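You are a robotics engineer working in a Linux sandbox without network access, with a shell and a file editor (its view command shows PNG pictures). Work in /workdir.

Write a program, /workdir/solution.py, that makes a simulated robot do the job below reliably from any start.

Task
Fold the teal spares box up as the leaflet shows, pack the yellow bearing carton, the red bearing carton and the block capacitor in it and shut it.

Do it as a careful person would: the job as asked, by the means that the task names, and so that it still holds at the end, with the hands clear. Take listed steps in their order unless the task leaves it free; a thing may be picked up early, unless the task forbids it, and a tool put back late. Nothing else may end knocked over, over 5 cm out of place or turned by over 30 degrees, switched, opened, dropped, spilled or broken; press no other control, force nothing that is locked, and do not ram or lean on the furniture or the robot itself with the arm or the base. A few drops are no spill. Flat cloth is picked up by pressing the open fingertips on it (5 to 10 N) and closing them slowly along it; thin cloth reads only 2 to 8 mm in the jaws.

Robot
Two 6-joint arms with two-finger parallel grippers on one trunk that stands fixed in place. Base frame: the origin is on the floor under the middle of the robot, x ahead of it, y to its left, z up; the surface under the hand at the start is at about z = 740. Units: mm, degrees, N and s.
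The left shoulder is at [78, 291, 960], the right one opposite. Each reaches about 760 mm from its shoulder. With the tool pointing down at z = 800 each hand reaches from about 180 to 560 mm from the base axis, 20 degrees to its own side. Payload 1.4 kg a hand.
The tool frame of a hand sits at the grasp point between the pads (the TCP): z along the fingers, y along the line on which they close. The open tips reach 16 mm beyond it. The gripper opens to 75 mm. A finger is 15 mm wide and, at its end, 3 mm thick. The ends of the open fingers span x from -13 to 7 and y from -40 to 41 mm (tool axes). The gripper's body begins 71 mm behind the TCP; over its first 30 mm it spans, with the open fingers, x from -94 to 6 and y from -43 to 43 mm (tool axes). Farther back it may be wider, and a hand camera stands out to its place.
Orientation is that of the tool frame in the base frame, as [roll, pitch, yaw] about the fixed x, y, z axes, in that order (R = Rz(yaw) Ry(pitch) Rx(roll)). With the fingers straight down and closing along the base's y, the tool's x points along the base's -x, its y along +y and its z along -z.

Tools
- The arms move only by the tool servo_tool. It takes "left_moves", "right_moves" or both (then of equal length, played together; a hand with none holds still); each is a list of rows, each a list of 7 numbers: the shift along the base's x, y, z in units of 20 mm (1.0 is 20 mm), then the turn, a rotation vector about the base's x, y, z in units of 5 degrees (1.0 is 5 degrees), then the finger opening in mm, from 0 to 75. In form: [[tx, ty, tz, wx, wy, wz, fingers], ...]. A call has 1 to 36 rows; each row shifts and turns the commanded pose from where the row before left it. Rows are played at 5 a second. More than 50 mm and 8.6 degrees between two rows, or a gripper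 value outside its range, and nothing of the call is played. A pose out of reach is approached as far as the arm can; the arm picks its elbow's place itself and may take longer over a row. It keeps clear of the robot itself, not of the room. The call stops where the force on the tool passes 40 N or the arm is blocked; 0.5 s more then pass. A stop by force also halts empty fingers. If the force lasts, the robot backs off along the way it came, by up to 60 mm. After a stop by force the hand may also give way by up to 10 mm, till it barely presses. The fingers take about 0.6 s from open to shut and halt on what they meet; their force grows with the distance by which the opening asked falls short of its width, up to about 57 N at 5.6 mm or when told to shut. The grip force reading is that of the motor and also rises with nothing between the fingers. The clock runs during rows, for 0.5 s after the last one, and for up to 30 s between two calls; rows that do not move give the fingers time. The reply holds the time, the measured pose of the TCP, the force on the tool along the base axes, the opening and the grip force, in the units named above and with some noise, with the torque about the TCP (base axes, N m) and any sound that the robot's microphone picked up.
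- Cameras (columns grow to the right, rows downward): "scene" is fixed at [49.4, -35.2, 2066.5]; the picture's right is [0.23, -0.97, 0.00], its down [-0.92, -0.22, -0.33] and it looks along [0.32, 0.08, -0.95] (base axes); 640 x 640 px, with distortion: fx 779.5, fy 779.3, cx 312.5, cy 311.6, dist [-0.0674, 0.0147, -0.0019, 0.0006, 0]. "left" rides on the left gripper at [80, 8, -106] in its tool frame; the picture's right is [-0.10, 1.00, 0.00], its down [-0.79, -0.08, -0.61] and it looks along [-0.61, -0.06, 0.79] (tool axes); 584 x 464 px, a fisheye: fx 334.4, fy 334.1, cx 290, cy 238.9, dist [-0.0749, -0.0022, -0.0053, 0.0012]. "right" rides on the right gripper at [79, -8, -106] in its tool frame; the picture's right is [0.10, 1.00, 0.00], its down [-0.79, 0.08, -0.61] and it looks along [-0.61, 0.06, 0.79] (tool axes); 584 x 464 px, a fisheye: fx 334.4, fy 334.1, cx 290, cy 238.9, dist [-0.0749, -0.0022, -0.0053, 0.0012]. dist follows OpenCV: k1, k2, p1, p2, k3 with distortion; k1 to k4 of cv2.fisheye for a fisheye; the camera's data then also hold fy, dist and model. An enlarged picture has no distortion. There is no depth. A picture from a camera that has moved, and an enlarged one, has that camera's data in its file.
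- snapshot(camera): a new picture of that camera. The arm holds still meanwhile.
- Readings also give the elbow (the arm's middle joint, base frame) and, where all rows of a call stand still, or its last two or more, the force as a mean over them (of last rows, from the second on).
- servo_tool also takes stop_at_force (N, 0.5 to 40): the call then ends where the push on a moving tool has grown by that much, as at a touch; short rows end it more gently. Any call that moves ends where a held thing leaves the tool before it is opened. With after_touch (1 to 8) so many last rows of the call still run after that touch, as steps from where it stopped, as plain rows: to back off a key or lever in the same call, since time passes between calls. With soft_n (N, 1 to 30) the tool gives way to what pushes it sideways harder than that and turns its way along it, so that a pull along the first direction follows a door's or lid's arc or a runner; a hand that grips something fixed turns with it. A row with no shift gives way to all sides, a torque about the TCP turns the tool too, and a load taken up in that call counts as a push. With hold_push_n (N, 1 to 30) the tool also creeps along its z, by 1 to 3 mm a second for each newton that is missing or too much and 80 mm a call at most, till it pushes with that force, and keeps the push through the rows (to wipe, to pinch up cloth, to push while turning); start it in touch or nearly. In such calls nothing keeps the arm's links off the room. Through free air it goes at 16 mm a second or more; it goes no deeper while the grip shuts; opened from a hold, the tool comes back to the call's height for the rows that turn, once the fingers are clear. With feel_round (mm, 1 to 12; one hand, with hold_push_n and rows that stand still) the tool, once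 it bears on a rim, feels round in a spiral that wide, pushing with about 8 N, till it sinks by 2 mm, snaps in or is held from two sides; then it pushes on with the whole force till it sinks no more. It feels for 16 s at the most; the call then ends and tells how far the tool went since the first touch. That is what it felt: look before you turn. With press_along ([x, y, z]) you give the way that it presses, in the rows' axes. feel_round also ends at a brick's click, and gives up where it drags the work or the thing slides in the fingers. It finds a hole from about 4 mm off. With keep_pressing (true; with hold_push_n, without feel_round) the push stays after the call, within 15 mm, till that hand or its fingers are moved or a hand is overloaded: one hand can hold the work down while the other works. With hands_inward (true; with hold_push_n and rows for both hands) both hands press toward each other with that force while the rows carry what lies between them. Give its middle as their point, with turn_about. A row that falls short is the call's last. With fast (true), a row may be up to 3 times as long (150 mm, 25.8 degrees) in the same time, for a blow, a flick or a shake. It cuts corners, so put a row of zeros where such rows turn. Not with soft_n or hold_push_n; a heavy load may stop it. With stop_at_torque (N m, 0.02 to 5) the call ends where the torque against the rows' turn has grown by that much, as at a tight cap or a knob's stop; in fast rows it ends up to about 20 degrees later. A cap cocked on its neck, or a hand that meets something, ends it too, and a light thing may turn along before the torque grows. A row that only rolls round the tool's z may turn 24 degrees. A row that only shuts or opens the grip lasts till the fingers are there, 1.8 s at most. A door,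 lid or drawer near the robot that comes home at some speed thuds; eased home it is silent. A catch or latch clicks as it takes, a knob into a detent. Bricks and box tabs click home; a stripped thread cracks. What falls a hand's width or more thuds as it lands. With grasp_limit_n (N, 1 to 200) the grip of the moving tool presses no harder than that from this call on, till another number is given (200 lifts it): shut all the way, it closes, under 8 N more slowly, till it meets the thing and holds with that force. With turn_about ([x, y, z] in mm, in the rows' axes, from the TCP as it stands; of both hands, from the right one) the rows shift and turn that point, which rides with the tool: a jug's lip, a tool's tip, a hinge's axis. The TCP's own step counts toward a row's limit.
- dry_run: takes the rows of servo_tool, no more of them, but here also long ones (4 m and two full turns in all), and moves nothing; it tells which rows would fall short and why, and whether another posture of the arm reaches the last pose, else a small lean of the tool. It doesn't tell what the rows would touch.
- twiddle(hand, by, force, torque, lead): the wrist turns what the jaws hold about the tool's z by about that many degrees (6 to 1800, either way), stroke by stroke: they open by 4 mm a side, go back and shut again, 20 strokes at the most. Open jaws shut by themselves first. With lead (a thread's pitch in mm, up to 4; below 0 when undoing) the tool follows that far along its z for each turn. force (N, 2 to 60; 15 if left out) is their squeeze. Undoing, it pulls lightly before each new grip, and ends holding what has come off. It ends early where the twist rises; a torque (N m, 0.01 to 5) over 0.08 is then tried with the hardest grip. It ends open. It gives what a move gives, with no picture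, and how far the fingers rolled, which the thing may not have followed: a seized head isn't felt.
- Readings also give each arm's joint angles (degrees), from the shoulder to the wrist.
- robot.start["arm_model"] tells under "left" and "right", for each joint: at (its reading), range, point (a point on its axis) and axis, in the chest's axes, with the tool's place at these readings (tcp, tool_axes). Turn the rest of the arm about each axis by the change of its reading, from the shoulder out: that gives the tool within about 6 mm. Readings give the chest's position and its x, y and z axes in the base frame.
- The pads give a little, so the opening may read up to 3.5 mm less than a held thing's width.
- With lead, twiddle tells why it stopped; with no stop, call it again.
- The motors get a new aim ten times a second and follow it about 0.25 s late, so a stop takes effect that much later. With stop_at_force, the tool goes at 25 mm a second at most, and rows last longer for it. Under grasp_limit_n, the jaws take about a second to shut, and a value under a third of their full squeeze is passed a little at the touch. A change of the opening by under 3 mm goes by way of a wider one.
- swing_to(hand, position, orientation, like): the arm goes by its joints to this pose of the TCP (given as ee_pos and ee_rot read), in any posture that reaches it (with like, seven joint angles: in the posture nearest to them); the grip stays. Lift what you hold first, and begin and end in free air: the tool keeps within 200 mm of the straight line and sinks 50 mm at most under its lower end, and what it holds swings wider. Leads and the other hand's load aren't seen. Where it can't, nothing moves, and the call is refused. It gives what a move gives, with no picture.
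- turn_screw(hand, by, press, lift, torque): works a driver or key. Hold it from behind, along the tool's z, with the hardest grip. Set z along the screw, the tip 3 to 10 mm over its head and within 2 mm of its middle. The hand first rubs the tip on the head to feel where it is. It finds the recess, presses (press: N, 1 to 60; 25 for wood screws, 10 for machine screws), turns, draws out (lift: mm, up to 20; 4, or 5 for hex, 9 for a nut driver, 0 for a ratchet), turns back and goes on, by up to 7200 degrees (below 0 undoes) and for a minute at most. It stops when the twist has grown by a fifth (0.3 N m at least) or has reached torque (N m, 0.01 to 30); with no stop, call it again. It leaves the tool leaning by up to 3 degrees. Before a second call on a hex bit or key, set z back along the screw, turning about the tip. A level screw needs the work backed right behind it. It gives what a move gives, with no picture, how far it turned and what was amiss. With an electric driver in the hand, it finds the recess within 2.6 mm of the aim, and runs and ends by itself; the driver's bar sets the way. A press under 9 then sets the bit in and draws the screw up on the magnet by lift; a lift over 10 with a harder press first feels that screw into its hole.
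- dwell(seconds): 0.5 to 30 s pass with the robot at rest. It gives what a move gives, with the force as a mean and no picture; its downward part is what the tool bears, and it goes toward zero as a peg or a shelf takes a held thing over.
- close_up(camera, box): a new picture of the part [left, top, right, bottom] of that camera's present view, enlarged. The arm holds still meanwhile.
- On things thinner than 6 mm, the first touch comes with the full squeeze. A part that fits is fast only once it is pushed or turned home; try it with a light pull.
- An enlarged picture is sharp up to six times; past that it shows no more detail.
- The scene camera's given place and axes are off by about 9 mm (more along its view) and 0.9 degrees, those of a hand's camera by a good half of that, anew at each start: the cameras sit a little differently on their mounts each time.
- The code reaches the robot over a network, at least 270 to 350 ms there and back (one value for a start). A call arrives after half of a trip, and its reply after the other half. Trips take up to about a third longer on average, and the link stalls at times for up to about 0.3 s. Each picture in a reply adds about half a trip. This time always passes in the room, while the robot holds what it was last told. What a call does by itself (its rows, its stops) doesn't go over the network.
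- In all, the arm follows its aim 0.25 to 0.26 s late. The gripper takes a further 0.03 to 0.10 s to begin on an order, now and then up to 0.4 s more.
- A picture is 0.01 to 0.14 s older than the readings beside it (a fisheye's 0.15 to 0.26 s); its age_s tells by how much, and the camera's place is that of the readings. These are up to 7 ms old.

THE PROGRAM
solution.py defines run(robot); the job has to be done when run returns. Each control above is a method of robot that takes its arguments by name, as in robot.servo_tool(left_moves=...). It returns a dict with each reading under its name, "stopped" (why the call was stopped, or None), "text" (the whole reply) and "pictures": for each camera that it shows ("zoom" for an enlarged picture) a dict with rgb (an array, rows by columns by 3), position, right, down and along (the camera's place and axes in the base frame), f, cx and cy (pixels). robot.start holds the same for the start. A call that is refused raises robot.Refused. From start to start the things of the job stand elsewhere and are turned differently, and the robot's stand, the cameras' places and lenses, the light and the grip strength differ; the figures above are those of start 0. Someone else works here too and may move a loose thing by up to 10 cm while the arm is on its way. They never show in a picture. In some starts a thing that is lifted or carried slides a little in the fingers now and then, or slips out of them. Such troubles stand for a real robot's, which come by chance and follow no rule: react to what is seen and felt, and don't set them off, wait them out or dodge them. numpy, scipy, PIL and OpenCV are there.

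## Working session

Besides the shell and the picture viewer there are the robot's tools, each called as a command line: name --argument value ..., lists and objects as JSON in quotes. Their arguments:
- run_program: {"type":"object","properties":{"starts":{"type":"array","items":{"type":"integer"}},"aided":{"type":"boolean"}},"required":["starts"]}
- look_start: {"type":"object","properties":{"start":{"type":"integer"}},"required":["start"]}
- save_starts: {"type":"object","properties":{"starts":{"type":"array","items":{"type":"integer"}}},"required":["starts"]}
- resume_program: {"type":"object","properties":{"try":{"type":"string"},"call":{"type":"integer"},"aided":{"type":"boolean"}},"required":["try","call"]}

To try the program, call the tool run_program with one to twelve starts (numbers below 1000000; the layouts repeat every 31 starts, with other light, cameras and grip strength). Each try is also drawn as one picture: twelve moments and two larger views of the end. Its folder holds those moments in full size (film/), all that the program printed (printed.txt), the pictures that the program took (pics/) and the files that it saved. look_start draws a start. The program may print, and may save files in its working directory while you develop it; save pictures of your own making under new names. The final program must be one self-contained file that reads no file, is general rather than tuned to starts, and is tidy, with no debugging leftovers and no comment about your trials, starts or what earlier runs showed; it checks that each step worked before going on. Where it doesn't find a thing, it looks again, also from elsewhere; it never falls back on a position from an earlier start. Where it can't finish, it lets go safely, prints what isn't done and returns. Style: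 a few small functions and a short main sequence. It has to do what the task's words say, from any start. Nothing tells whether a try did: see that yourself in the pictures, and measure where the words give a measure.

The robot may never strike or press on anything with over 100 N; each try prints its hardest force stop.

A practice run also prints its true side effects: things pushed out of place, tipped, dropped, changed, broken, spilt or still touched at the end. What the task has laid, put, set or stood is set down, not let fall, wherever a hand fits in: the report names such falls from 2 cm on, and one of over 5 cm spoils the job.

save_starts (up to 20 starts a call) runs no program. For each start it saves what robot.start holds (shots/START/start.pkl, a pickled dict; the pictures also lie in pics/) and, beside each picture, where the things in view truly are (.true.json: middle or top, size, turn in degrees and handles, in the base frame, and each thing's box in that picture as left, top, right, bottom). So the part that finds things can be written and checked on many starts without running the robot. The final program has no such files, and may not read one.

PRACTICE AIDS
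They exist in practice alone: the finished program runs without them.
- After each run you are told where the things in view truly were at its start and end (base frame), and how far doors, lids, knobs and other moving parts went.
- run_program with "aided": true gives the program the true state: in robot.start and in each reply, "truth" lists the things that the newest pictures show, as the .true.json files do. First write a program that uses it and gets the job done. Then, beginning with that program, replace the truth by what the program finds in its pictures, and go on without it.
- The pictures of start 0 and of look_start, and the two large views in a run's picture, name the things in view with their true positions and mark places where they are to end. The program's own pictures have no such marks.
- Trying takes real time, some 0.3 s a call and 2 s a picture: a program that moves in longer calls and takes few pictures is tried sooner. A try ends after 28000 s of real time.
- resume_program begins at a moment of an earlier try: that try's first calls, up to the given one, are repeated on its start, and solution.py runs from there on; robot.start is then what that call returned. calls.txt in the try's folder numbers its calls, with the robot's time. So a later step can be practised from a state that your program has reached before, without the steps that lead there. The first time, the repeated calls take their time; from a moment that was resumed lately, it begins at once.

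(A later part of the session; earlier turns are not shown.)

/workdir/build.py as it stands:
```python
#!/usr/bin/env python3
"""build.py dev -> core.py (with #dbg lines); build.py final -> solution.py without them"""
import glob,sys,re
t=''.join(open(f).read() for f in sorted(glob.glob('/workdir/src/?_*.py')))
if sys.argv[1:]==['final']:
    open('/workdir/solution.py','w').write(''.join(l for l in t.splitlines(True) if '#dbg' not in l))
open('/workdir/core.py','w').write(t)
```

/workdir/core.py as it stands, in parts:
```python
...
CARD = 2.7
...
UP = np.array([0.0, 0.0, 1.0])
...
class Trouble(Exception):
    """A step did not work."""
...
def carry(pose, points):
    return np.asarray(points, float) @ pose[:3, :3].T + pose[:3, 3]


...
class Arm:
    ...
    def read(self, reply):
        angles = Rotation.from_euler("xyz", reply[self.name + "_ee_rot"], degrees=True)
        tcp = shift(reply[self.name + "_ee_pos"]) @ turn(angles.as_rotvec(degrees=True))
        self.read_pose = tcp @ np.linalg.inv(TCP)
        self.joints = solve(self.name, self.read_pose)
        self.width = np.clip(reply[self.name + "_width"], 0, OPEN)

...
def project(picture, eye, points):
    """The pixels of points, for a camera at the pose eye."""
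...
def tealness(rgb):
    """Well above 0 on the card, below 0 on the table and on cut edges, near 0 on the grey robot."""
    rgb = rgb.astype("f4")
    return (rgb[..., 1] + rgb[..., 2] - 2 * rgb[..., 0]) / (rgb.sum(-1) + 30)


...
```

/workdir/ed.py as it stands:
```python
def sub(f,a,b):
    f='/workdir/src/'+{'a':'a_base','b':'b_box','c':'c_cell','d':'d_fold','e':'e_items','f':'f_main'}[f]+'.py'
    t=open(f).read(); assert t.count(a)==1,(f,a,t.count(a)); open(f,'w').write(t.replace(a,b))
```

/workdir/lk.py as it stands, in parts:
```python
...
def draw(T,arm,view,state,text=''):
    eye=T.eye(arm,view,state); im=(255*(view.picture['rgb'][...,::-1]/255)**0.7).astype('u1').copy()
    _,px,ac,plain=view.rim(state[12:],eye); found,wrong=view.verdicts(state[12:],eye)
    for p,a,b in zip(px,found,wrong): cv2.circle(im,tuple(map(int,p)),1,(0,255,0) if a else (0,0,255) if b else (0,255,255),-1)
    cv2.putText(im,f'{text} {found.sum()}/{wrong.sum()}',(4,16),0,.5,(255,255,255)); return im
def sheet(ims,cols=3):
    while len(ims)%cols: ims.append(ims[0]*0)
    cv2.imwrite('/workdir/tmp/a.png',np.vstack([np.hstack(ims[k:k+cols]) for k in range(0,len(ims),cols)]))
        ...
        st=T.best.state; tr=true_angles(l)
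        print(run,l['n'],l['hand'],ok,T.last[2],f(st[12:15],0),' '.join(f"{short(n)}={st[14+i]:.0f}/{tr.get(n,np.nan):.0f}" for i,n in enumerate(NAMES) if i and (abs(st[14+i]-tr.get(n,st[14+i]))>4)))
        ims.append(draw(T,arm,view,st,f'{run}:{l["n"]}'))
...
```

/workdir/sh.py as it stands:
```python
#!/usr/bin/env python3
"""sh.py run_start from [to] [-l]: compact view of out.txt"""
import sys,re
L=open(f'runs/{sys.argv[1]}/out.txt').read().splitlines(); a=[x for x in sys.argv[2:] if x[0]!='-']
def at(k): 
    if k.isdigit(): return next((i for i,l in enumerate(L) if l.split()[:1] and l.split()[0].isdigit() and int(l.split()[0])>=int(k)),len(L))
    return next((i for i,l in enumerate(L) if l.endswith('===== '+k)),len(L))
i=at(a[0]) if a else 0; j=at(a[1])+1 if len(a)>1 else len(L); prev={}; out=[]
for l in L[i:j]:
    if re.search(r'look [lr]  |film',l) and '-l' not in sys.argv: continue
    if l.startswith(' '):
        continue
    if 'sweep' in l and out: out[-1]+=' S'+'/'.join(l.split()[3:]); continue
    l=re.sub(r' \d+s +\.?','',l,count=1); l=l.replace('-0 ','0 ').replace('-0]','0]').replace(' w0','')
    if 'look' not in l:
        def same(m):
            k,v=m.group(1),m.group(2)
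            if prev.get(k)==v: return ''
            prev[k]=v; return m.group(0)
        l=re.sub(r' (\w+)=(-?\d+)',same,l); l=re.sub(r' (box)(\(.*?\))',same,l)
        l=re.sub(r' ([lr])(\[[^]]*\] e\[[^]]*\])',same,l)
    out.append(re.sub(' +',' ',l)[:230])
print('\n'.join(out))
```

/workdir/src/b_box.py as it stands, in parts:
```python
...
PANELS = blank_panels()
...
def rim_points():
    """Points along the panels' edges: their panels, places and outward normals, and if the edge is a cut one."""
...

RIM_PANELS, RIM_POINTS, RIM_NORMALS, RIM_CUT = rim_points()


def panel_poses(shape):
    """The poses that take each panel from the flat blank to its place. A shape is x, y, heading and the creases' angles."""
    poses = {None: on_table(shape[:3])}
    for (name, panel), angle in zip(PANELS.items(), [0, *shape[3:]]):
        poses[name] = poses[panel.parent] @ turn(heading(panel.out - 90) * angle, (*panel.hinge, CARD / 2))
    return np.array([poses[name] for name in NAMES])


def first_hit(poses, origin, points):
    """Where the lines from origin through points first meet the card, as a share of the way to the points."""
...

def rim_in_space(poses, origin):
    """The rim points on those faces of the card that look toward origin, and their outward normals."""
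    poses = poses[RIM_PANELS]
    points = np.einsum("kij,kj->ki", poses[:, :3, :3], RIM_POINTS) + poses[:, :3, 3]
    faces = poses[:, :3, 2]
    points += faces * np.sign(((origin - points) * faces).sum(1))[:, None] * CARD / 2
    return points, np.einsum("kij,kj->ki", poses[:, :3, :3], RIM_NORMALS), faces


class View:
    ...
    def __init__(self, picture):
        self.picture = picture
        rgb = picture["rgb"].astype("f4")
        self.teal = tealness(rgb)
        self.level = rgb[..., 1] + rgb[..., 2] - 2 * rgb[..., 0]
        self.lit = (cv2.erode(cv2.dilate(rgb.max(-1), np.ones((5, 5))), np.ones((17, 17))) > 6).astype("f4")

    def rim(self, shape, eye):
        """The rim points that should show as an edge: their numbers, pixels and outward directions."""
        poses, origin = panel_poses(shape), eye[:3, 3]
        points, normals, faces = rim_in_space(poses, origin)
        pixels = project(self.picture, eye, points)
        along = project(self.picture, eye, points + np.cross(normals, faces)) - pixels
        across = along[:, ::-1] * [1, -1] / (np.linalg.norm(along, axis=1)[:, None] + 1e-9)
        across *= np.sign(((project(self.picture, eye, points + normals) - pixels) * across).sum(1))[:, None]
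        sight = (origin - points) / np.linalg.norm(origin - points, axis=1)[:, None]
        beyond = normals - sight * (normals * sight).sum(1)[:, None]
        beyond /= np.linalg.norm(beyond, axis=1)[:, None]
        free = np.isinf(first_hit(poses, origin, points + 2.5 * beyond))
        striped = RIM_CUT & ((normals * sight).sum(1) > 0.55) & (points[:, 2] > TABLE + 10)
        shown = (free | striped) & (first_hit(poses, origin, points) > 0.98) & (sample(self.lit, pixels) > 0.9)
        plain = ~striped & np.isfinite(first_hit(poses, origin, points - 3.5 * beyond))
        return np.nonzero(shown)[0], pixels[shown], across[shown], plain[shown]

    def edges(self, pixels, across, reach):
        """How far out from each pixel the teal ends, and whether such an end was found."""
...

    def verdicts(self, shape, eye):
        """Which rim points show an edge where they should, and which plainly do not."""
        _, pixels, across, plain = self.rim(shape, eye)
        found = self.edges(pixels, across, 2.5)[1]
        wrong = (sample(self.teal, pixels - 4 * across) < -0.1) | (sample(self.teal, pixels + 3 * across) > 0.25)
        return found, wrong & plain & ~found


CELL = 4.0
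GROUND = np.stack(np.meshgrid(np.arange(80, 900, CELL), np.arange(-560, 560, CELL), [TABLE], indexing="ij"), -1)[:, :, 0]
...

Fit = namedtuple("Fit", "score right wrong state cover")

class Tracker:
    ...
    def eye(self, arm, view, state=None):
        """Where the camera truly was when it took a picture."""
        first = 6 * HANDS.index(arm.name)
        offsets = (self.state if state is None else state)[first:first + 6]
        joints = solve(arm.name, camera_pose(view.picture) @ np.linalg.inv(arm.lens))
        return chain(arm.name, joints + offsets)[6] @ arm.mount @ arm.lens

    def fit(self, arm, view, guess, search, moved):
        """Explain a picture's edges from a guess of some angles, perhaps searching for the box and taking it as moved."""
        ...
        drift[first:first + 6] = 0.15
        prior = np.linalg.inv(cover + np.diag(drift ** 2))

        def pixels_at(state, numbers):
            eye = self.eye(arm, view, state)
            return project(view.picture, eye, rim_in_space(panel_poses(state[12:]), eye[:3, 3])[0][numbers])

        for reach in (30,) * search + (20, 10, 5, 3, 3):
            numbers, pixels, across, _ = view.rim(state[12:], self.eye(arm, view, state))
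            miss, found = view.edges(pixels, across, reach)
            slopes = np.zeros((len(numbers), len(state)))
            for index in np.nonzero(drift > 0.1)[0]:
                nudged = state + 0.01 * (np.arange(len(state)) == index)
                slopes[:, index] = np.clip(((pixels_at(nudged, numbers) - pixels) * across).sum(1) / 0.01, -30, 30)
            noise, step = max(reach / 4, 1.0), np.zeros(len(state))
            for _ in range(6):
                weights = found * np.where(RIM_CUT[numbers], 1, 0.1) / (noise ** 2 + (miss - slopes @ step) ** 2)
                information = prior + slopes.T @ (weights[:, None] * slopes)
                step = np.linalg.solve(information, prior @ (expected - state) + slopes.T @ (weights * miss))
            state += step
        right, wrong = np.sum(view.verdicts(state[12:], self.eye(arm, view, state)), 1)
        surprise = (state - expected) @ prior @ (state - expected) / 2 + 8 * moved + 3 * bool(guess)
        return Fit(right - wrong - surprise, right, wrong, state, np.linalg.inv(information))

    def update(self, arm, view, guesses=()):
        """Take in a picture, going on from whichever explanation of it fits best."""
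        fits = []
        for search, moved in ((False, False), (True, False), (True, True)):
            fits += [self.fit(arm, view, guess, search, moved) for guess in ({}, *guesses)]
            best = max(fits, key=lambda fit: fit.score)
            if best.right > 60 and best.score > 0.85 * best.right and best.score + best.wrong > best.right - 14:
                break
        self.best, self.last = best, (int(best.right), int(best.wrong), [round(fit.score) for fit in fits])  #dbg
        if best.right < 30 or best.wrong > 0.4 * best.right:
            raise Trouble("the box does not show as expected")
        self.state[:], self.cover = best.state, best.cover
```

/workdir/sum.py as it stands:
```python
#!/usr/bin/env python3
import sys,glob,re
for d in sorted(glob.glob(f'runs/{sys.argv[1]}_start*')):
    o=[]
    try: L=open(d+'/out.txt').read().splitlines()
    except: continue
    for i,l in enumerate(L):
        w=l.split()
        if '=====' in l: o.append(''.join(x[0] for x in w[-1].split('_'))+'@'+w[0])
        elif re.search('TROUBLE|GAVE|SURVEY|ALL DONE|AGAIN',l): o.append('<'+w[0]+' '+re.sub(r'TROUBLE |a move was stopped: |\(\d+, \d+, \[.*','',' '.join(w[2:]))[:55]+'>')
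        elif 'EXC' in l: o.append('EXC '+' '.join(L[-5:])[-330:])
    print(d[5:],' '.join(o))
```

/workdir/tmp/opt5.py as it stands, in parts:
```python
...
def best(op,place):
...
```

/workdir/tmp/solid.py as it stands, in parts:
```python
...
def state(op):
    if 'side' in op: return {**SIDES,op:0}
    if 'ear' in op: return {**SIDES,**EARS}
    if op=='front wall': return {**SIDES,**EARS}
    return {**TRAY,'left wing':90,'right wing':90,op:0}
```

```bash
cd /workdir; ./sh.py 039_start87 159 186 -l | cut -c1-220; echo; ./sh.py 039_start62 174 188 -l | cut -c1-220;  ./lk.py 039_87:165 039_87:172 039_62:180 039_62:187 039_75:181 039_75:188
```

```text
159look r 280 7 [272 261 260 260 267 267] [365.5 45.2 -80.4] off [0.8 -0.2 -0.6 -3.9 -0.7 -3.3] ls=86 lfe=-10 lbe=88 rs=85 rbe=87
159===== right_back_ear
160 l[-120 81 74] e[0 0 -1] w54 r[161 -1 64] e[1 -1 -1] box(350,38,1,-82,t0) lfe=-10 lbe=88 rbe=88 ls=86 
161look r 120 1 [117] [364.9 43.8 -80.2] off [0.9 -0.3 -0.6 -4.0 -0.8 -3.1] ls=85 lfe=-10 lbe=87 rs=85 rbe=87
162 r[161 -1 10] e[1 -1 -2] 
163 r[161 0 5] e[1 0 2] F[0 0 -10] 
164look l 147 26 [118 118 110] [364.1 44.0 -80.5] off [1.7 -0.4 -0.2 -1.1 -0.2 -0.1] ls=87 lfe=-10 lbe=87 rs=85 rbe=87
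165 l[-120 81 30] e[0 0 0] w54 r[161 1 5] e[1 0 2] F[0 0 -10] 
166 l[-107 56 30] e[-2 1 0] w2 F[0 0 -10] lfe=30 ls=90 
167 l[-30 58 32] w2 r[161 1 5] F[0 0 -10] box(350,38,2,-82,t1) lfe=154 
168 l[-30 58 32] e[-1 -1 1] w2 F[0 0 -10] 
169 l[-71 34 31] e[-1 1 1] w2 r[161 1 4] e[0 0 2] F[0 0 -10] box(350,38,1,-82,t1) lfe=88 
170 l[-70 34 76] e[0 1 1] w30 F[0 0 -10] box(350,38,1,-82,t0) ls=87 
171 r[161 1 63] e[0 0 -1] 
172look l 131 1 [121 107 116 123 117 116] [364.4 45.0 -80.6] off [1.6 -0.2 -0.3 -1.3 -0.2 -0.1] ls=87 lfe=61 lbe=88 rs=85 rbe=88
172AGAIN
173 l[-89 39 75] e[1 0 0] w54 r[161 1 65] e[1 1 0] 
174look r 123 1 [121] [364.0 44.3 -80.3] off [0.9 -0.4 -0.5 -4.0 -0.7 -2.8] ls=86 lfe=61 lbe=88 rs=85 rbe=87
175 r[161 -1 11] e[1 -1 -1] 
176 r[160 -1 5] e[0 -1 2] F[0 0 -10] 
177look l 144 1 [141] [364.9 43.9 -80.5] off [1.6 -0.3 -0.3 -1.2 -0.1 -0.2] ls=87 lfe=61 lbe=89 rs=85 rbe=88
178 l[-90 39 30] e[0 0 0] w54 r[160 -1 5] e[1 -1 2] F[0 0 -10] lfe=87 
179 l[-91 39 28] e[-3 0 -2] w25 F[0 0 -10] lfe=72 ls=86 
180 l[-29 57 27] w2 r[160 -1 5] F[0 0 -10] box(350,37,3,-82,t2) lfe=154 lid=5 ls=88 bw=-7 fw=2 
181 l[-29 57 27] e[0 -2 -4] w2 F[0 0 -10] 
182 l[-70 32 29] e[0 -1 -1] w2 F[0 0 -10] box(350,38,1,-82,t1) lfe=88 ls=86 
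183 l[-69 34 77] e[1 1 2] w30 F[0 0 -10] box(350,38,1,-82,t0) 
184 r[161 -1 64] e[1 0 0] 
185look l 132 1 [122 109 117 125 118 118] [364.8 44.7 -80.4] off [1.5 -0.1 -0.3 -1.4 -0.1 -0.2] ls=87 lfe=61 lbe=89 rs=85 rbe=88
185AGAIN
186 l[-91 41 77] e[-1 2 2] w54 r[161 1 67] e[1 1 2] 

174look r 201 6 [194 168 176 179 189 188] [362.8 45.5 -81.3] off [0.3 -0.3 0.8 -0.4 0.6 -3.8] ls=87 lfe=-13 lbe=87 rs=86 rfe=-8 rbe=-8
174===== left_back_ear
175 r[120 -80 74] e[0 0 -1] w54 l[-148 0 63] e[2 0 -1] box(365,46,1,-82,t0) rbe=-7 lfe=-13 rfe=-8 rs=85 lbe=88 
176look l 165 2 [161] [362.5 45.9 -81.3] off [0.7 0.0 -0.1 1.7 0.4 0.8] ls=87 lfe=-13 lbe=87 rs=86 rfe=-8 rbe=-7
177 l[-148 0 10] e[2 0 -1] 
178 l[-148 0 3] e[2 0 1] F[0 0 -10] 
179look r 153 1 [149] [363.5 46.1 -81.3] off [0.5 -0.5 0.4 -0.4 0.6 -4.0] ls=87 lfe=-13 lbe=87 rs=85 rfe=-8 rbe=-6
180 r[120 -78 30] e[1 1 0] w54 l[-149 -1 3] e[1 0 1] F[0 0 -10] 
181 r[109 -55 28] e[3 0 -2] w2 l[-148 -1 3] e[1 0 1] F[0 0 -10] box(364,46,1,-82,t0) rbe=29 rs=90 
182 r[23 -58 30] w2 l[-148 -1 3] F[0 0 -10] rbe=155 fw=-2 ls=87 
183 r[23 -58 30] e[-6 1 -2] w2 l[-148 -1 3] e[2 0 1] F[0 0 -10] 
184 r[69 -28 29] e[-1 5 -1] w2 F[0 0 -10] rbe=88 
185 r[71 -33 74] e[1 1 -1] w31 F[0 0 -10] rs=86 
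186 l[-145 -1 64] e[3 0 -1] 
187look r 293 1 [287 287 279 280 283 283] [363.6 46.5 -81.4] off [0.4 -0.2 0.4 -0.5 0.7 -4.0] ls=87 lfe=-13 lbe=87 rs=85 rfe=-9
187AGAIN
188 r[118 -76 73] e[0 0 -2] w54 l[-146 0 64] e[4 0 -1] 
039_87 164 left ok [118, 118, 110] [364 44 -81] 
039_87 172 left ok [121, 107, 116, 123, 117, 116] [364 45 -81] lfe=61/88
039_62 179 right ok [149] [363 46 -81] 
039_62 187 right ok [287, 287, 279, 280, 283, 283] [364 47 -81] rbe=0/88
039_75 180 left ok [120] [362 40 -82] 
039_75 188 left ok [196, 208, 198, 196, 192, 203] [361 40 -82] rfe=0/89
```

View /workdir/tmp/a.png

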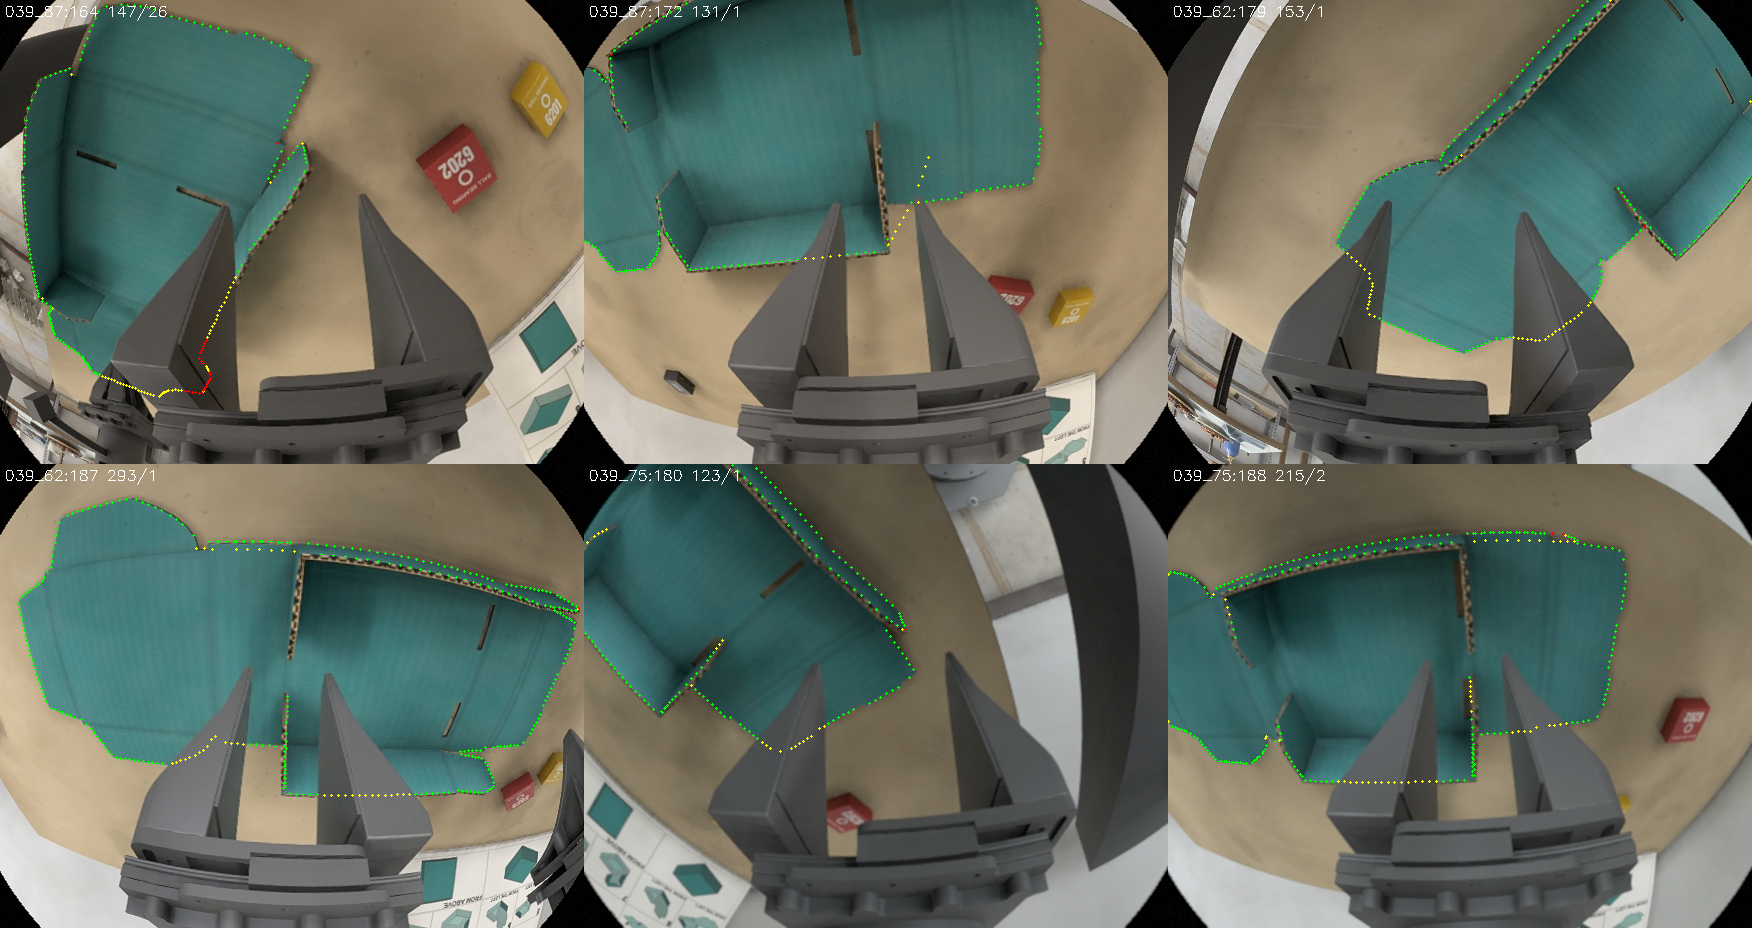

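```bash
cd /workdir && python3 - <<'E'
from ed import sub
t=open('src/b_box.py').read()
i=t.index('    def verdicts(self'); j=t.index('CELL = 4.0')
t=t[:i]+'''    def drawing(self, shape, eye):
        """Where the picture should be teal: on the panels' faces, but not on their brown cut edges."""
        poses, origin = panel_poses(shape), eye[:3, 3]
        drawn = np.zeros(self.teal.shape, "u1")
        for pose, outline in zip(poses, OUTLINES):
            for face in (0, CARD):
                cv2.fillPoly(drawn, [np.rint(project(self.picture, eye, carry(pose, outline + face * UP))).astype("i4")], 1)
        points, normals, faces = rim_in_space(poses, origin, 0)
        cut = RIM_CUT & (((origin - points) * normals).sum(1) > 0) & (first_hit(poses, origin, points + normals) > 0.98)
        strips = [points + along * np.cross(normals, faces) + up * faces for along, up in [(3, 1.4), (-3, 1.4), (-3, -1.4), (3, -1.4)]]
        for strip in project(self.picture, eye, np.stack(strips, 1)[cut]):
            cv2.fillConvexPoly(drawn, np.rint(strip).astype("i4"), 0)
        return drawn

    def compare(self, shape, eye):
        """The pixels that are teal as they should be, and those that plainly have the wrong colour."""
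        drawn = self.drawing(shape, eye)
        near = cv2.dilate(drawn, np.ones((71, 71))) > cv2.dilate(drawn, np.ones((5, 5)))
        return self.card & (drawn > 0), (self.card & near) | (self.bare & (cv2.erode(drawn, np.ones((5, 5))) > 0))


'''+t[j:]
open('src/b_box.py','w').write(t)
sub('b','''        plain = ~striped & np.isfinite(first_hit(poses, origin, points - 3.5 * beyond))
        return np.nonzero(shown)[0], pixels[shown], across[shown], plain[shown]''','''        return np.nonzero(shown)[0], pixels[shown], across[shown]''')
sub('b','''.astype("f4")

    def rim(''','''.astype("f4")
        self.card = (self.teal > 0.2) & (self.lit > 0)
        table = np.median(rgb[(self.teal < -0.08) & (self.lit > 0)], 0)
        brown = self.teal / tealness(table)
        self.bare = (brown > 0.6) & (brown < 2.3) & (rgb.sum(-1) > 0.5 * table.sum())

    def rim(''')
sub('b','''def rim_in_space(poses, origin):
    """The rim points on those faces of the card that look toward origin, and their outward normals."""''','''def rim_in_space(poses, origin, lift=CARD / 2):
    """The rim points, lifted on to those faces of the card that look toward origin, with the edges' and the faces' normals."""''')
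sub('b',"[:, None] * CARD / 2\n    return points,","[:, None] * lift\n    return points,")
sub('b','''RIM_PANELS, RIM_POINTS, RIM_NORMALS, RIM_CUT = rim_points()
''','''RIM_PANELS, RIM_POINTS, RIM_NORMALS, RIM_CUT = rim_points()
OUTLINES = [np.linspace(corners, np.roll(corners, -1, 0), 10, endpoint=False, axis=1).reshape(-1, 3)
            for corners in (np.pad(panel.outline, ((0, 0), (0, 1))) for panel in PANELS.values())]
''')
sub('b',"numbers, pixels, across, _ = view.rim","numbers, pixels, across = view.rim")
sub('b','''        right, wrong = np.sum(view.verdicts(state[12:], self.eye(arm, view, state)), 1)
        surprise = (state - expected) @ prior @ (state - expected) / 2 + 8 * moved + 3 * bool(guess)
        return Fit(right - wrong - surprise, right, wrong, state, np.linalg.inv(information))''','''        right, wrong = np.sum(view.compare(state[12:], self.eye(arm, view, state)), (1, 2))
        surprise = (state - expected) @ prior @ (state - expected) / 2 + 8 * moved + 5 * bool(guess)
        return Fit(wrong / 40 + surprise, surprise, wrong / (right + 1), found.sum(), state, np.linalg.inv(information))''')
sub('b','Fit = namedtuple("Fit", "score right wrong state cover")','Fit = namedtuple("Fit", "cost surprise mismatch edges state cover")')
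t=open('src/b_box.py').read(); i=t.index('            best = max(fits, key=lambda fit: fit.score)')
t=t[:i]+'''            best = min(fits, key=lambda fit: fit.cost)
            if best.edges > 60 and best.mismatch < 0.03 and best.surprise < 16:
                break
        self.best, self.last = best, (int(best.edges), round(100 * float(best.mismatch), 1), [round(fit.cost) for fit in fits])  #dbg
        if best.edges < 30 or best.mismatch > 0.25:
            raise Trouble("the box does not show as expected")
        self.state[:], self.cover = best.state, best.cover
'''
open('src/b_box.py','w').write(t)
t=open('lk.py').read(); i=t.index('    _,px,ac,plain'); j=t.index('def sheet')
t=t[:i]+'''    _,px,ac=view.rim(state[12:],eye); found=view.edges(px,ac,3)[1]; r,w=view.compare(state[12:],eye); im[w]=(255,0,255)
    for p,a in zip(px,found): cv2.circle(im,tuple(map(int,p)),1,(0,255,0) if a else (0,255,255),-1)
    cv2.putText(im,f'{text} {found.sum()} {w.sum()}',(4,16),0,.5,(255,255,255)); return im
'''+t[j:]
t=t.replace("print(run,l['n'],l['hand'],ok,T.last[2],","print(run,l['n'],l['hand'],ok,T.last,")
open('lk.py','w').write(t)
E
./build.py; ./lk.py 039_87:164 039_87:172 039_62:187 039_75:188 039_62:344 039_85:303 039_85:535 039_75:417 039_85:466
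```

```text
039_87 164 left ok (147, 0.1, [5]) [364 44 -81] 
039_87 172 left ok (140, 0.0, [3, 85, 46, 28, 9, 9]) [364 45 -81] 
039_62 187 right ok (282, 0.1, [3, 22, 19, 18, 9, 10]) [363 46 -81] 
039_75 188 left ok (202, 0.0, [2, 24, 20, 18, 8, 15]) [361 40 -82] 
039_62 344 left ok (107, 0.1, [5]) [360 81 -82] fw=0/90 wt=0/80 iw=14/100 rfe=83/90
039_85 303 left ok (153, 0.4, [9]) [364 47 -85] wt=90/80 iw=90/99
039_85 535 left ok (154, 2.1, [51, 262, 356, 376, 405, 53, 49, 263, 356, 377, 349, 37]) [354 95 -85] wt=89/80 iw=90/99 flap=87/43 lfe=86/90 rfe=85/90
039_75 417 right REJ (18, 185.7, [1185, 1185, 319]) [546 333 -150] wt=90/81 iw=90/98 bw=89/76 lid=67/11 flap=100/64 lfe=81/90 rfe=79/90
039_85 466 right REJ (65, 26.5, [289, 289, 393]) [359 82 -82] wt=90/80 iw=90/99 flap=94/64
```

View /workdir/tmp/a.png

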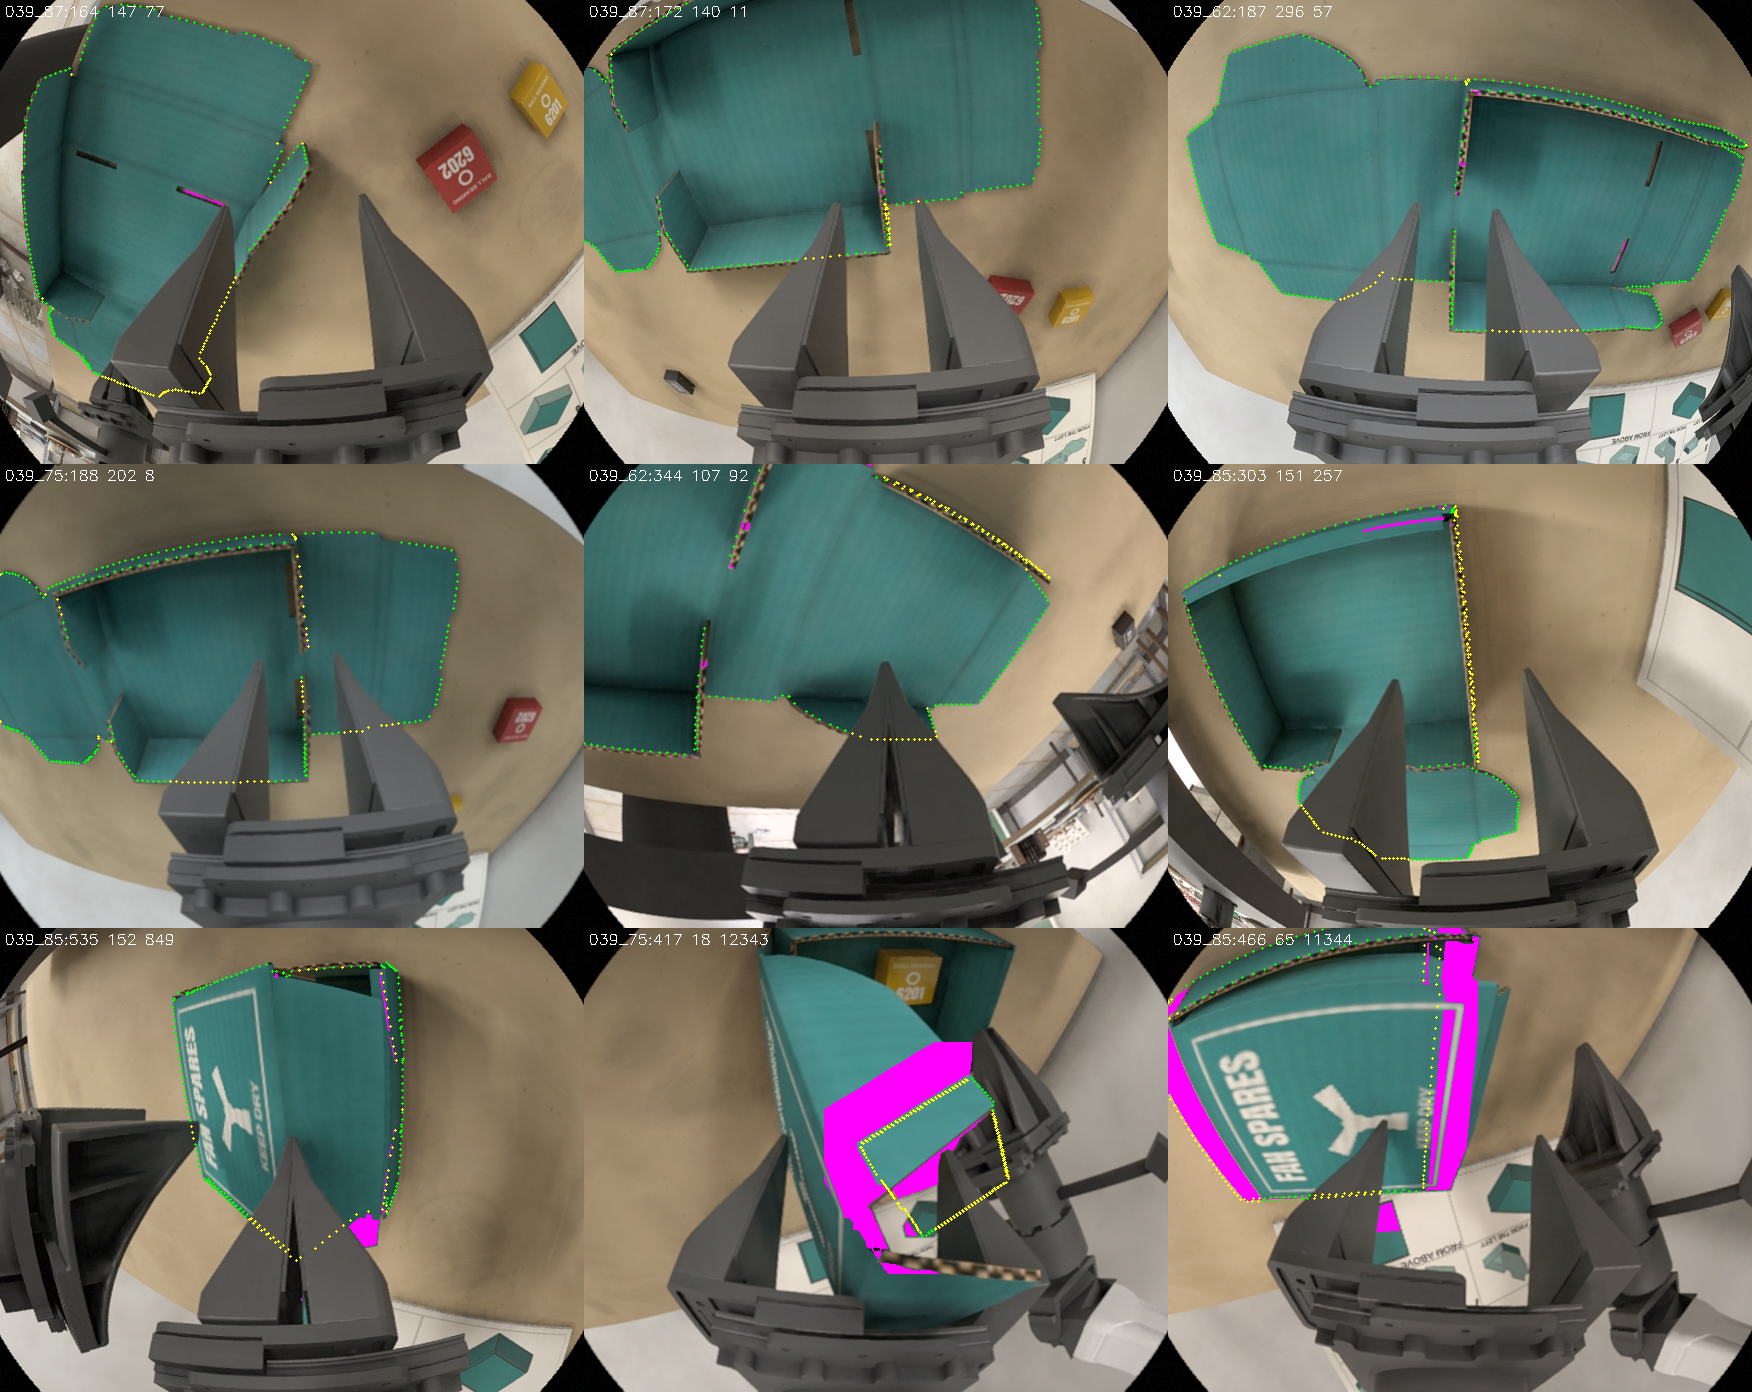

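```bash
cd /workdir && ./sh.py 039_start75 394 418 -l | cut -c1-200; echo; ./sh.py 039_start85 444 467 -l | cut -c1-200
```

```text
394spot block capacitor right 84.1 [364.6 55.6 12.0] [366 54 753 13 0]
394===== block_capacitor
395 r[282 1 74] e[0 1 2] w40 l[-68 2 76] e[0 2 -1] w40 box(360,87,0,-80,t0) wt=82 iw=97 fw=90 lf=65 lfe=90 rfe=90 ls=90 rs=90 rlw=96 llw=97 
396look l 156 13 [136] [359.8 83.7 -81.9] off [-1.2 0.1 -1.1 0.2 -2.3 0.8] fw=88 wt=90 iw=90 flap=100 ls=89 lfe=82 lbe=88 lw=96 rs=89 rfe=80 rbe=88 rw=96
397 l[-67 2 26] e[1 2 -1] w40 
398 l[-68 3 26] e[0 3 -1] w9 F[0 0 -4] box(361,85,1,-80,t0) iw=98 wt=83 ls=89 llw=96 
399look r 278 11 [260] [360.9 80.7 -81.5] off [-1.5 -0.3 0.3 2.7 -0.6 1.2] fw=87 wt=90 iw=90 flap=100 ls=88 lfe=81 lbe=88 lw=96 rs=89 rfe=79 rbe=88 rw=96
400 r[261 1 20] e[0 1 1] w40 l[-71 3 26] e[1 3 -1] w9 F[0 0 -4] 
401 r[259 0 19] e[-1 0 0] w3 l[-70 3 26] e[1 3 -1] w9 F[0 0 -4] box(362,85,1,-80,t0) lf=70 
402 r[208 0 136] e[-1 0 1] w3 F[0 0 2] w9 F[0 0 -4] box(361,85,1,-80,t0) lf=66 lid=12 
403 r[250 1 69] e[0 1 2] w3 w9 F[0 0 -4] box(362,85,1,-80,t0) lf=69 lid=2 
404 r[254 1 113] e[0 1 1] w44 w8 F[0 0 -4] lf=65 
405 r[233 1 36] e[0 1 1] w69 w8 F[0 0 -4] 
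406 r[202 0 63] e[-1 0 2] w70 F[-4 0 0] l[-69 2 26] e[2 3 -1] w8 F[2 0 -4] box(362,85,0,-80,t0) lid=3  S10/11/1.0
407 r[187 0 95] e[-1 0 2] w70 F[-3 0 0] l[-69 3 26] e[2 3 -1] w8 F[1 0 -4] lid=8  S21/22/0.9
408 r[167 0 123] e[-2 0 2] w70 F[-2 0 0] l[-70 3 26] e[2 3 -1] w8 F[1 0 -4] box(362,85,1,-80,t0) lid=11  S32/33/0.9
409 r[142 0 146] e[-2 0 1] w70 F[-1 0 1] w8 F[1 0 -4]  S43/44/0.8
410 r[115 0 165] e[0 0 0] w70 F[-1 0 1] l[-70 3 26] e[1 3 -1] w8 F[1 0 -4] box(362,86,1,-80,t0)  S54/54/0.8
411 r[84 1 178] e[-1 1 1] w70 F[-1 0 0] w8 F[1 0 -4]  S64/64/0.8
412 r[54 1 183] e[-1 1 0] w70 F[-1 0 0] w8 F[1 0 -4]  S74/74/0.8
413 r[32 1 185] e[-1 1 1] w70 F[-1 0 0] w8 F[1 0 -4] lid=10  S81/81/0.8
414 r[-2 1 171] e[1 1 -1] w70 F[-1 0 -1] w8 F[1 0 -4] lid=25 
415 l[-187 4 59] e[-3 4 -6] w8 box(345,198,8,-81,t1) wt=84 iw=96 lid=11 
416 r[-58 1 122] e[6 1 12] w70 F[0 0 -2] box(344,204,4,-81,t2) wt=81 iw=98 lf=64 bw=76 
417TROUBLE the box does not show as expected (np.int64(17), np.int64(103), [-130, -130, -96])
418film

444 r[281 -1 71] e[0 -1 -1] w40 l[-69 0 76] e[-1 0 -2] w40 box(363,76,0,-83,t0) wt=80 iw=99 fw=90 lf=64 lfe=90 rfe=90 ls=89 rs=89 rlw=97 llw=94 
445look l 138 5 [126] [353.1 84.7 -82.9] off [1.0 0.3 -0.4 4.2 -2.8 0.2] fw=88 wt=90 iw=90 flap=94 ls=89 lfe=90 lbe=89 lw=94 rs=89 rfe=90 rbe=88 rw=96
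446 l[-68 -1 25] e[1 -1 -1] w40 
447 l[-68 0 25] e[0 0 -2] w9 F[0 0 -4] box(365,76,1,-82,t0) iw=100 rlw=96 
448look r 278 22 [244 244 246] [360.2 81.6 -81.0] off [0.7 -0.6 0.4 0.6 -0.1 0.8] fw=88 wt=90 iw=90 flap=94 ls=89 lfe=90 lbe=88 lw=94 rs=89 rfe=88 rbe=88 rw=96
449 r[260 -1 17] e[0 -1 -1] w40 l[-73 -4 25] e[-1 0 -1] w9 F[0 0 -4] 
450 r[258 -1 17] e[-3 -1 -1] w2 w9 F[0 0 -4] lf=69 
451 r[208 -2 133] e[-1 -2 -1] w2 F[0 0 2] l[-72 -3 25] e[0 1 -1] w9 F[0 0 -4] box(365,76,1,-82,t1) lf=67 lid=12 
452 r[249 -1 66] e[-1 -1 -1] w2 l[-72 -3 25] e[0 1 -2] w8 F[0 0 -4] box(366,75,0,-82,t0) lf=69 lid=2 
453 r[254 0 111] e[0 0 -1] w44 w9 F[0 0 -4] lf=64 
454 r[233 -1 34] e[0 -1 -1] w70 w9 F[0 0 -4] 
455 r[201 -2 61] e[-1 -2 0] w71 F[-4 0 0] w9 F[2 0 -4] box(366,75,0,-83,t0) lid=4  S10/10/1.0
456 r[189 -2 90] e[-2 -2 0] w70 F[-3 0 0] w9 F[2 0 -4] lid=8  S20/20/1.0
457 r[171 -2 116] e[-1 -2 0] w70 F[-2 0 0] w9 F[1 0 -4] box(366,75,1,-83,t0) lid=12  S30/30/0.9
458 r[150 -2 139] e[-1 -2 -1] w70 F[-2 0 1] w9 F[1 0 -4] lid=13  S40/40/0.9
459 r[124 -2 158] e[-2 -2 0] w70 F[-1 0 1] w9 F[1 0 -4] lid=12  S50/50/0.9
460 r[96 -1 172] e[-1 -1 0] w70 F[-1 0 1] w9 F[1 0 -4]  S60/60/0.8
461 r[65 0 181] e[-2 0 0] w70 F[-1 0 0] w9 F[1 0 -4] lid=11  S70/71/0.8
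462 r[31 -1 184] e[-2 -1 -1] w70 F[-1 0 0] w9 F[1 0 -4] lid=10  S81/81/0.8
463 r[-3 -1 170] e[0 -1 -2] w70 F[-1 0 -1] l[-73 -3 25] e[-1 1 -2] w9 F[1 0 -4] box(365,76,1,-83,t0) lid=25 
464 l[-185 -2 63] e[0 -2 -1] box(363,89,0,-84,t0) lid=18 iw=99 bw=90 rbe=90 
465 r[-64 1 110] e[-1 1 -1] w70 F[0 0 -2] lid=70 
466TROUBLE the box does not show as expected (np.int64(65), np.int64(56), [4, 4, -34])
467film
```

```bash
cd /workdir && ./sh.py 039_start85 467 540 -l | cut -c1-190 | grep -v "S[0-9]*/\|film"
```

```text
468 l[-187 -3 83] e[0 0 -2] w12 r[-64 1 110] e[0 0 0] w75 box(363,89,0,-84,t0) lf=64 lid=70 wt=80 iw=99 fw=90 rlw=96 llw=94 rfe=90 lfe=90 rs=89 ls=89 
470look l 209 2 [160 -61 -73 -66 -70 134 157 -61 -70 -66 -70 56 196 91 83 85 82 194] [351.5 100.9 -83.3] off [1.0 0.4 -0.4 4.1 -2.9 0.2] fw=89 wt=90 iw=90 bw=91 lid=70 flap=93 ls=88 lfe=90 l
470AGAIN
471 r[282 -1 70] e[0 -1 -2] w40 l[-69 0 77] e[-1 0 0] w40 box(362,83,0,-85,t0) lf=81 lid=58 
472TROUBLE the box does not show as expected (np.int64(57), np.int64(140), [-101, -102, -114])
474 l[-70 1 83] e[-1 1 -2] w52 r[281 -2 84] e[0 0 -1] w52 lbe=88 lid=39 rbe=88 
476look l 145 8 [-9 49 81 110 113 73 -8 49 104 110 113 73 -33 -73 116 122 125 -20] [353.9 92.1 -84.6] off [1.0 0.3 -0.5 4.0 -2.9 0.2] fw=89 wt=90 iw=90 bw=47 lid=41 flap=93 ls=88 lfe=90 lbe=
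476AGAIN
477 r[280 -1 69] e[-1 -1 -3] w40 l[-68 0 77] e[0 0 -1] w40 bw=48 
478look l 123 2 [120] [354.5 91.6 -84.6] off [1.0 0.3 -0.5 3.9 -2.9 0.2] fw=88 wt=89 iw=90 bw=46 lid=41 flap=93 ls=88 lfe=90 lbe=89 lw=93 rs=89 rfe=88 rbe=88 rw=96
479 l[-68 0 26] e[0 0 -1] w40 
480 l[-68 1 25] e[0 1 -1] w9 F[0 0 -4] box(364,82,0,-85,t0) iw=100 bw=46 lid=38 
481look r 138 31 [104 104 98] [356.2 89.7 -84.0] off [0.8 -0.7 0.6 0.5 -0.1 0.7] fw=88 wt=89 iw=90 bw=45 lid=40 flap=93 ls=88 lfe=90 lbe=89 lw=93 rs=88 rfe=86 rbe=88 rw=96
482 r[260 0 17] e[-1 0 -2] w40 l[-70 2 25] e[1 2 -1] w9 F[0 0 -4] 
483 r[260 -2 15] e[0 -2 -3] l[-69 1 25] e[1 2 -1] w9 F[0 0 -4] 
484 r[208 2 137] e[-1 2 2] F[0 0 2] w9 F[0 0 -4] lf=64 
485 r[251 1 66] e[0 1 -1] w9 F[0 0 -4] 
486 r[254 0 111] e[0 0 -1] w44 l[-70 1 25] e[1 2 -1] w8 F[0 0 -4] 
487 r[233 -1 32] e[0 -1 -2] w70 w8 F[0 0 -4] 
495 r[-9 -2 170] e[-5 -2 -2] w70 F[-1 0 -1] l[-68 1 25] e[2 1 -1] w8 F[1 0 -4] lid=53 
496 l[-183 -2 63] e[1 -2 -2] box(362,89,0,-86,t0) lid=52 iw=99 bw=70 
497 r[-65 -2 108] e[-2 -2 -3] w70 F[0 0 -2] lid=73 rlw=95 llw=93 
498look r 129 25 [88 89 94] [353.8 97.2 -84.8] off [0.9 -0.4 0.7 0.5 -0.2 0.8] fw=88 wt=89 iw=90 bw=89 lid=74 flap=93 ls=88 lfe=90 lbe=89 lw=93 rs=89 rfe=86 rbe=88 rw=96
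499 r[17 -5 67] e[-1 -5 -7] F[0 0 -3] box(362,88,0,-86,t0) lid=82 bw=88 rbe=90 lbe=90 lf=62 
500 r[53 -4 63] e[-5 -4 -5] w72 F[-1 0 -3] box(362,90,0,-86,t0) lid=81 bw=87 lf=61 
501 r[50 -6 51] e[1 -6 -7] w62 F[-1 0 -3] bw=86 lid=80 rbe=89 lbe=89 
502 l[-77 0 85] e[0 0 -2] 
503look l 174 2 [169] [354.2 97.4 -84.8] off [0.9 0.3 -0.3 3.9 -2.8 -0.2] fw=89 wt=89 iw=90 bw=89 lid=78 flap=93 ls=88 lfe=84 lbe=89 lw=93 rs=89 rfe=84 rbe=88 rw=96
504 l[-64 1 78] e[0 1 -2] r[51 -6 51] e[1 -6 -7] w62 F[-1 0 -3] 
504steer [0.1 -0.6 2.3] [-1.4 5.7 6.7]
505 l[-64 0 79] e[0 1 -3] r[51 -4 55] e[3 -9 -10] w62 F[-1 0 -3] lid=79 
505steer [0.2 0.1 0.7] [-1.6 3.3 3.1]
506 l[-64 0 80] e[0 0 -3] r[51 -3 56] e[5 -11 -12] w62 F[-1 0 -3] 
506steer [-0.3 0.1 -0.2] [-1.7 2.4 1.9]
507 l[-64 0 81] e[0 0 -2] r[50 -1 56] e[6 -12 -14] w62 F[-1 0 -3] 
507steer [-0.0 0.1 -0.5] [-1.3 1.0 1.8]
508 l[-64 0 80] e[0 1 -2] r[51 -1 57] e[7 -13 -15] w62 F[-1 0 -3] 
508steer [-0.1 -0.2 -0.2] [-1.4 0.5 1.2]
509 l[-64 0 80] e[0 0 -2] w62 F[-1 0 -3] 
509steer [0.0 -0.1 -0.5] [-1.4 0.4 1.2]
510 l[-64 0 81] e[0 1 -1] w62 F[-1 0 -3] lid=78 
510steer [-0.2 -0.4 -1.0] [-1.4 0.4 1.1]
511 l[-60 1 80] e[-1 2 0] F[5 0 -1] r[49 -2 57] e[6 -14 -14] w62 F[-6 0 -3] box(363,90,0,-86,t0) lf=77 
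511steer [1.4 -1.4 -2.2] [0.3 1.4 0.8]
512 l[-60 1 79] e[-2 3 1] F[5 0 -1] r[49 -2 57] e[6 -15 -15] w62 F[-6 0 -3] 
512steer [1.0 -1.5 -1.6] [0.0 1.2 1.1]
513 l[-60 1 79] e[-3 5 3] F[5 0 -1] r[49 -2 57] e[6 -16 -17] w62 F[-6 0 -3] lf=76 
513steer [0.8 -1.5 -1.6] [-0.1 1.2 1.1]
514 l[-59 1 75] e[-1 6 21] F[5 0 -1] r[49 0 59] e[7 -16 -11] w62 F[-6 0 -3] box(363,89,0,-86,t0) lf=74 lid=79 fw=89 
514high 18.3
515 l[-59 1 77] e[-5 6 4] F[6 0 -1] r[50 1 61] e[7 -15 -14] w62 F[-8 0 -3] box(363,88,0,-86,t0) fw=90 
515steer [2.3 -1.4 -0.7] [-1.4 -1.6 -2.8]
516 l[-58 1 77] e[-7 7 5] F[6 0 -1] r[50 1 59] e[8 -13 -13] w62 F[-8 0 -3] 
516steer [1.9 -1.5 -0.7] [-1.2 -1.7 -0.9]
517 l[-58 1 77] e[-9 9 5] F[6 0 -1] r[50 1 58] e[10 -11 -13] w62 F[-8 0 -3] 
517steer [1.6 -1.3 -0.2] [-1.4 -1.7 -0.2]
518 l[-58 1 75] e[-7 10 23] F[6 0 0] r[49 1 59] e[10 -10 -8] w62 F[-7 0 -3] fw=89 
518high 18.4
519 l[-58 1 77] e[-12 10 5] F[6 0 0] r[51 2 59] e[11 -8 -12] w62 F[-8 0 -3] fw=90 
519steer [3.5 -1.2 -0.6] [-1.7 -2.8 -0.8]
520 l[-57 1 77] e[-15 11 6] F[6 0 0] r[51 2 59] e[13 -6 -11] w62 F[-8 0 -3] 
520steer [2.5 -1.0 -0.8] [-1.5 -2.6 -0.9]
521 l[-56 1 77] e[-17 12 6] F[6 0 0] r[50 2 57] e[14 -3 -12] w62 F[-8 0 -3] box(363,87,0,-86,t0) 
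521steer [2.1 -0.9 -0.3] [-1.4 -2.5 0.7]
522 l[-54 1 75] e[-14 12 25] F[6 0 1] r[51 1 60] e[17 -2 -6] w62 F[-7 0 -3] box(362,86,0,-86,t0) fw=89 
522high 18.4
523 l[-54 0 77] e[-19 12 7] F[6 0 0] r[53 1 58] e[18 -1 -12] w63 F[-8 0 -3] box(362,85,0,-86,t0) fw=90 
523steer [1.8 -0.1 -0.5] [-3.5 -1.9 0.6]
524 l[-53 0 76] e[-20 12 7] F[6 0 0] r[52 1 58] e[21 0 -13] w63 F[-8 0 -3] 
524steer [1.4 -0.1 -0.4] [-3.2 -1.8 0.5]
525 l[-53 0 76] e[-22 12 8] F[6 0 0] r[52 1 57] e[24 1 -14] w63 F[-8 0 -3] 
525steer [1.4 -0.1 -0.4] [-3.1 -1.1 1.3]
526 l[-53 0 74] e[-20 12 26] F[6 0 1] r[52 0 61] e[27 2 -7] w62 F[-7 0 -3] box(362,84,0,-86,t0) fw=89 
526high 18.1
527 l[-65 -4 60] e[-1 -4 3] r[53 -1 53] e[4 -1 -1] w62 F[-1 0 -3] box(361,84,0,-86,t0) lf=56 bw=88 lid=84 fw=90 
528 l[-42 2 84] e[1 2 -2] 
529 l[-41 0 67] e[1 0 -2] r[50 -1 50] e[2 -1 0] w62 F[0 0 -2] lf=50 bw=90 lid=83 rbe=91 lbe=91 
530 l[-42 1 61] e[1 1 -1] F[0 0 -2] r[50 -2 50] e[2 -1 1] w62 F[0 0 -2] lf=32 lid=86 
531 l[-42 1 58] e[1 1 2] F[0 0 -2] r[51 -1 50] e[2 -1 3] w62 F[0 0 -2] lf=20 lid=87 lbe=90 
532 r[50 -1 105] e[-1 0 -2] w62 
533 l[-40 1 116] e[2 0 -1] lf=43 lid=68 bw=84 rbe=89 lbe=89 
535look l 141 5 [123 -24 18 16 -2 100] [352.9 96.2 -85.1] off [1.2 0.5 0.1 3.8 -3.2 -0.2] fw=90 wt=89 iw=90 bw=88 lid=92 flap=87 ls=86 lfe=85 lbe=87 lw=93 rs=90 rfe=85 rbe=88 rw=96
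535===== lid
535ALL DONE
```

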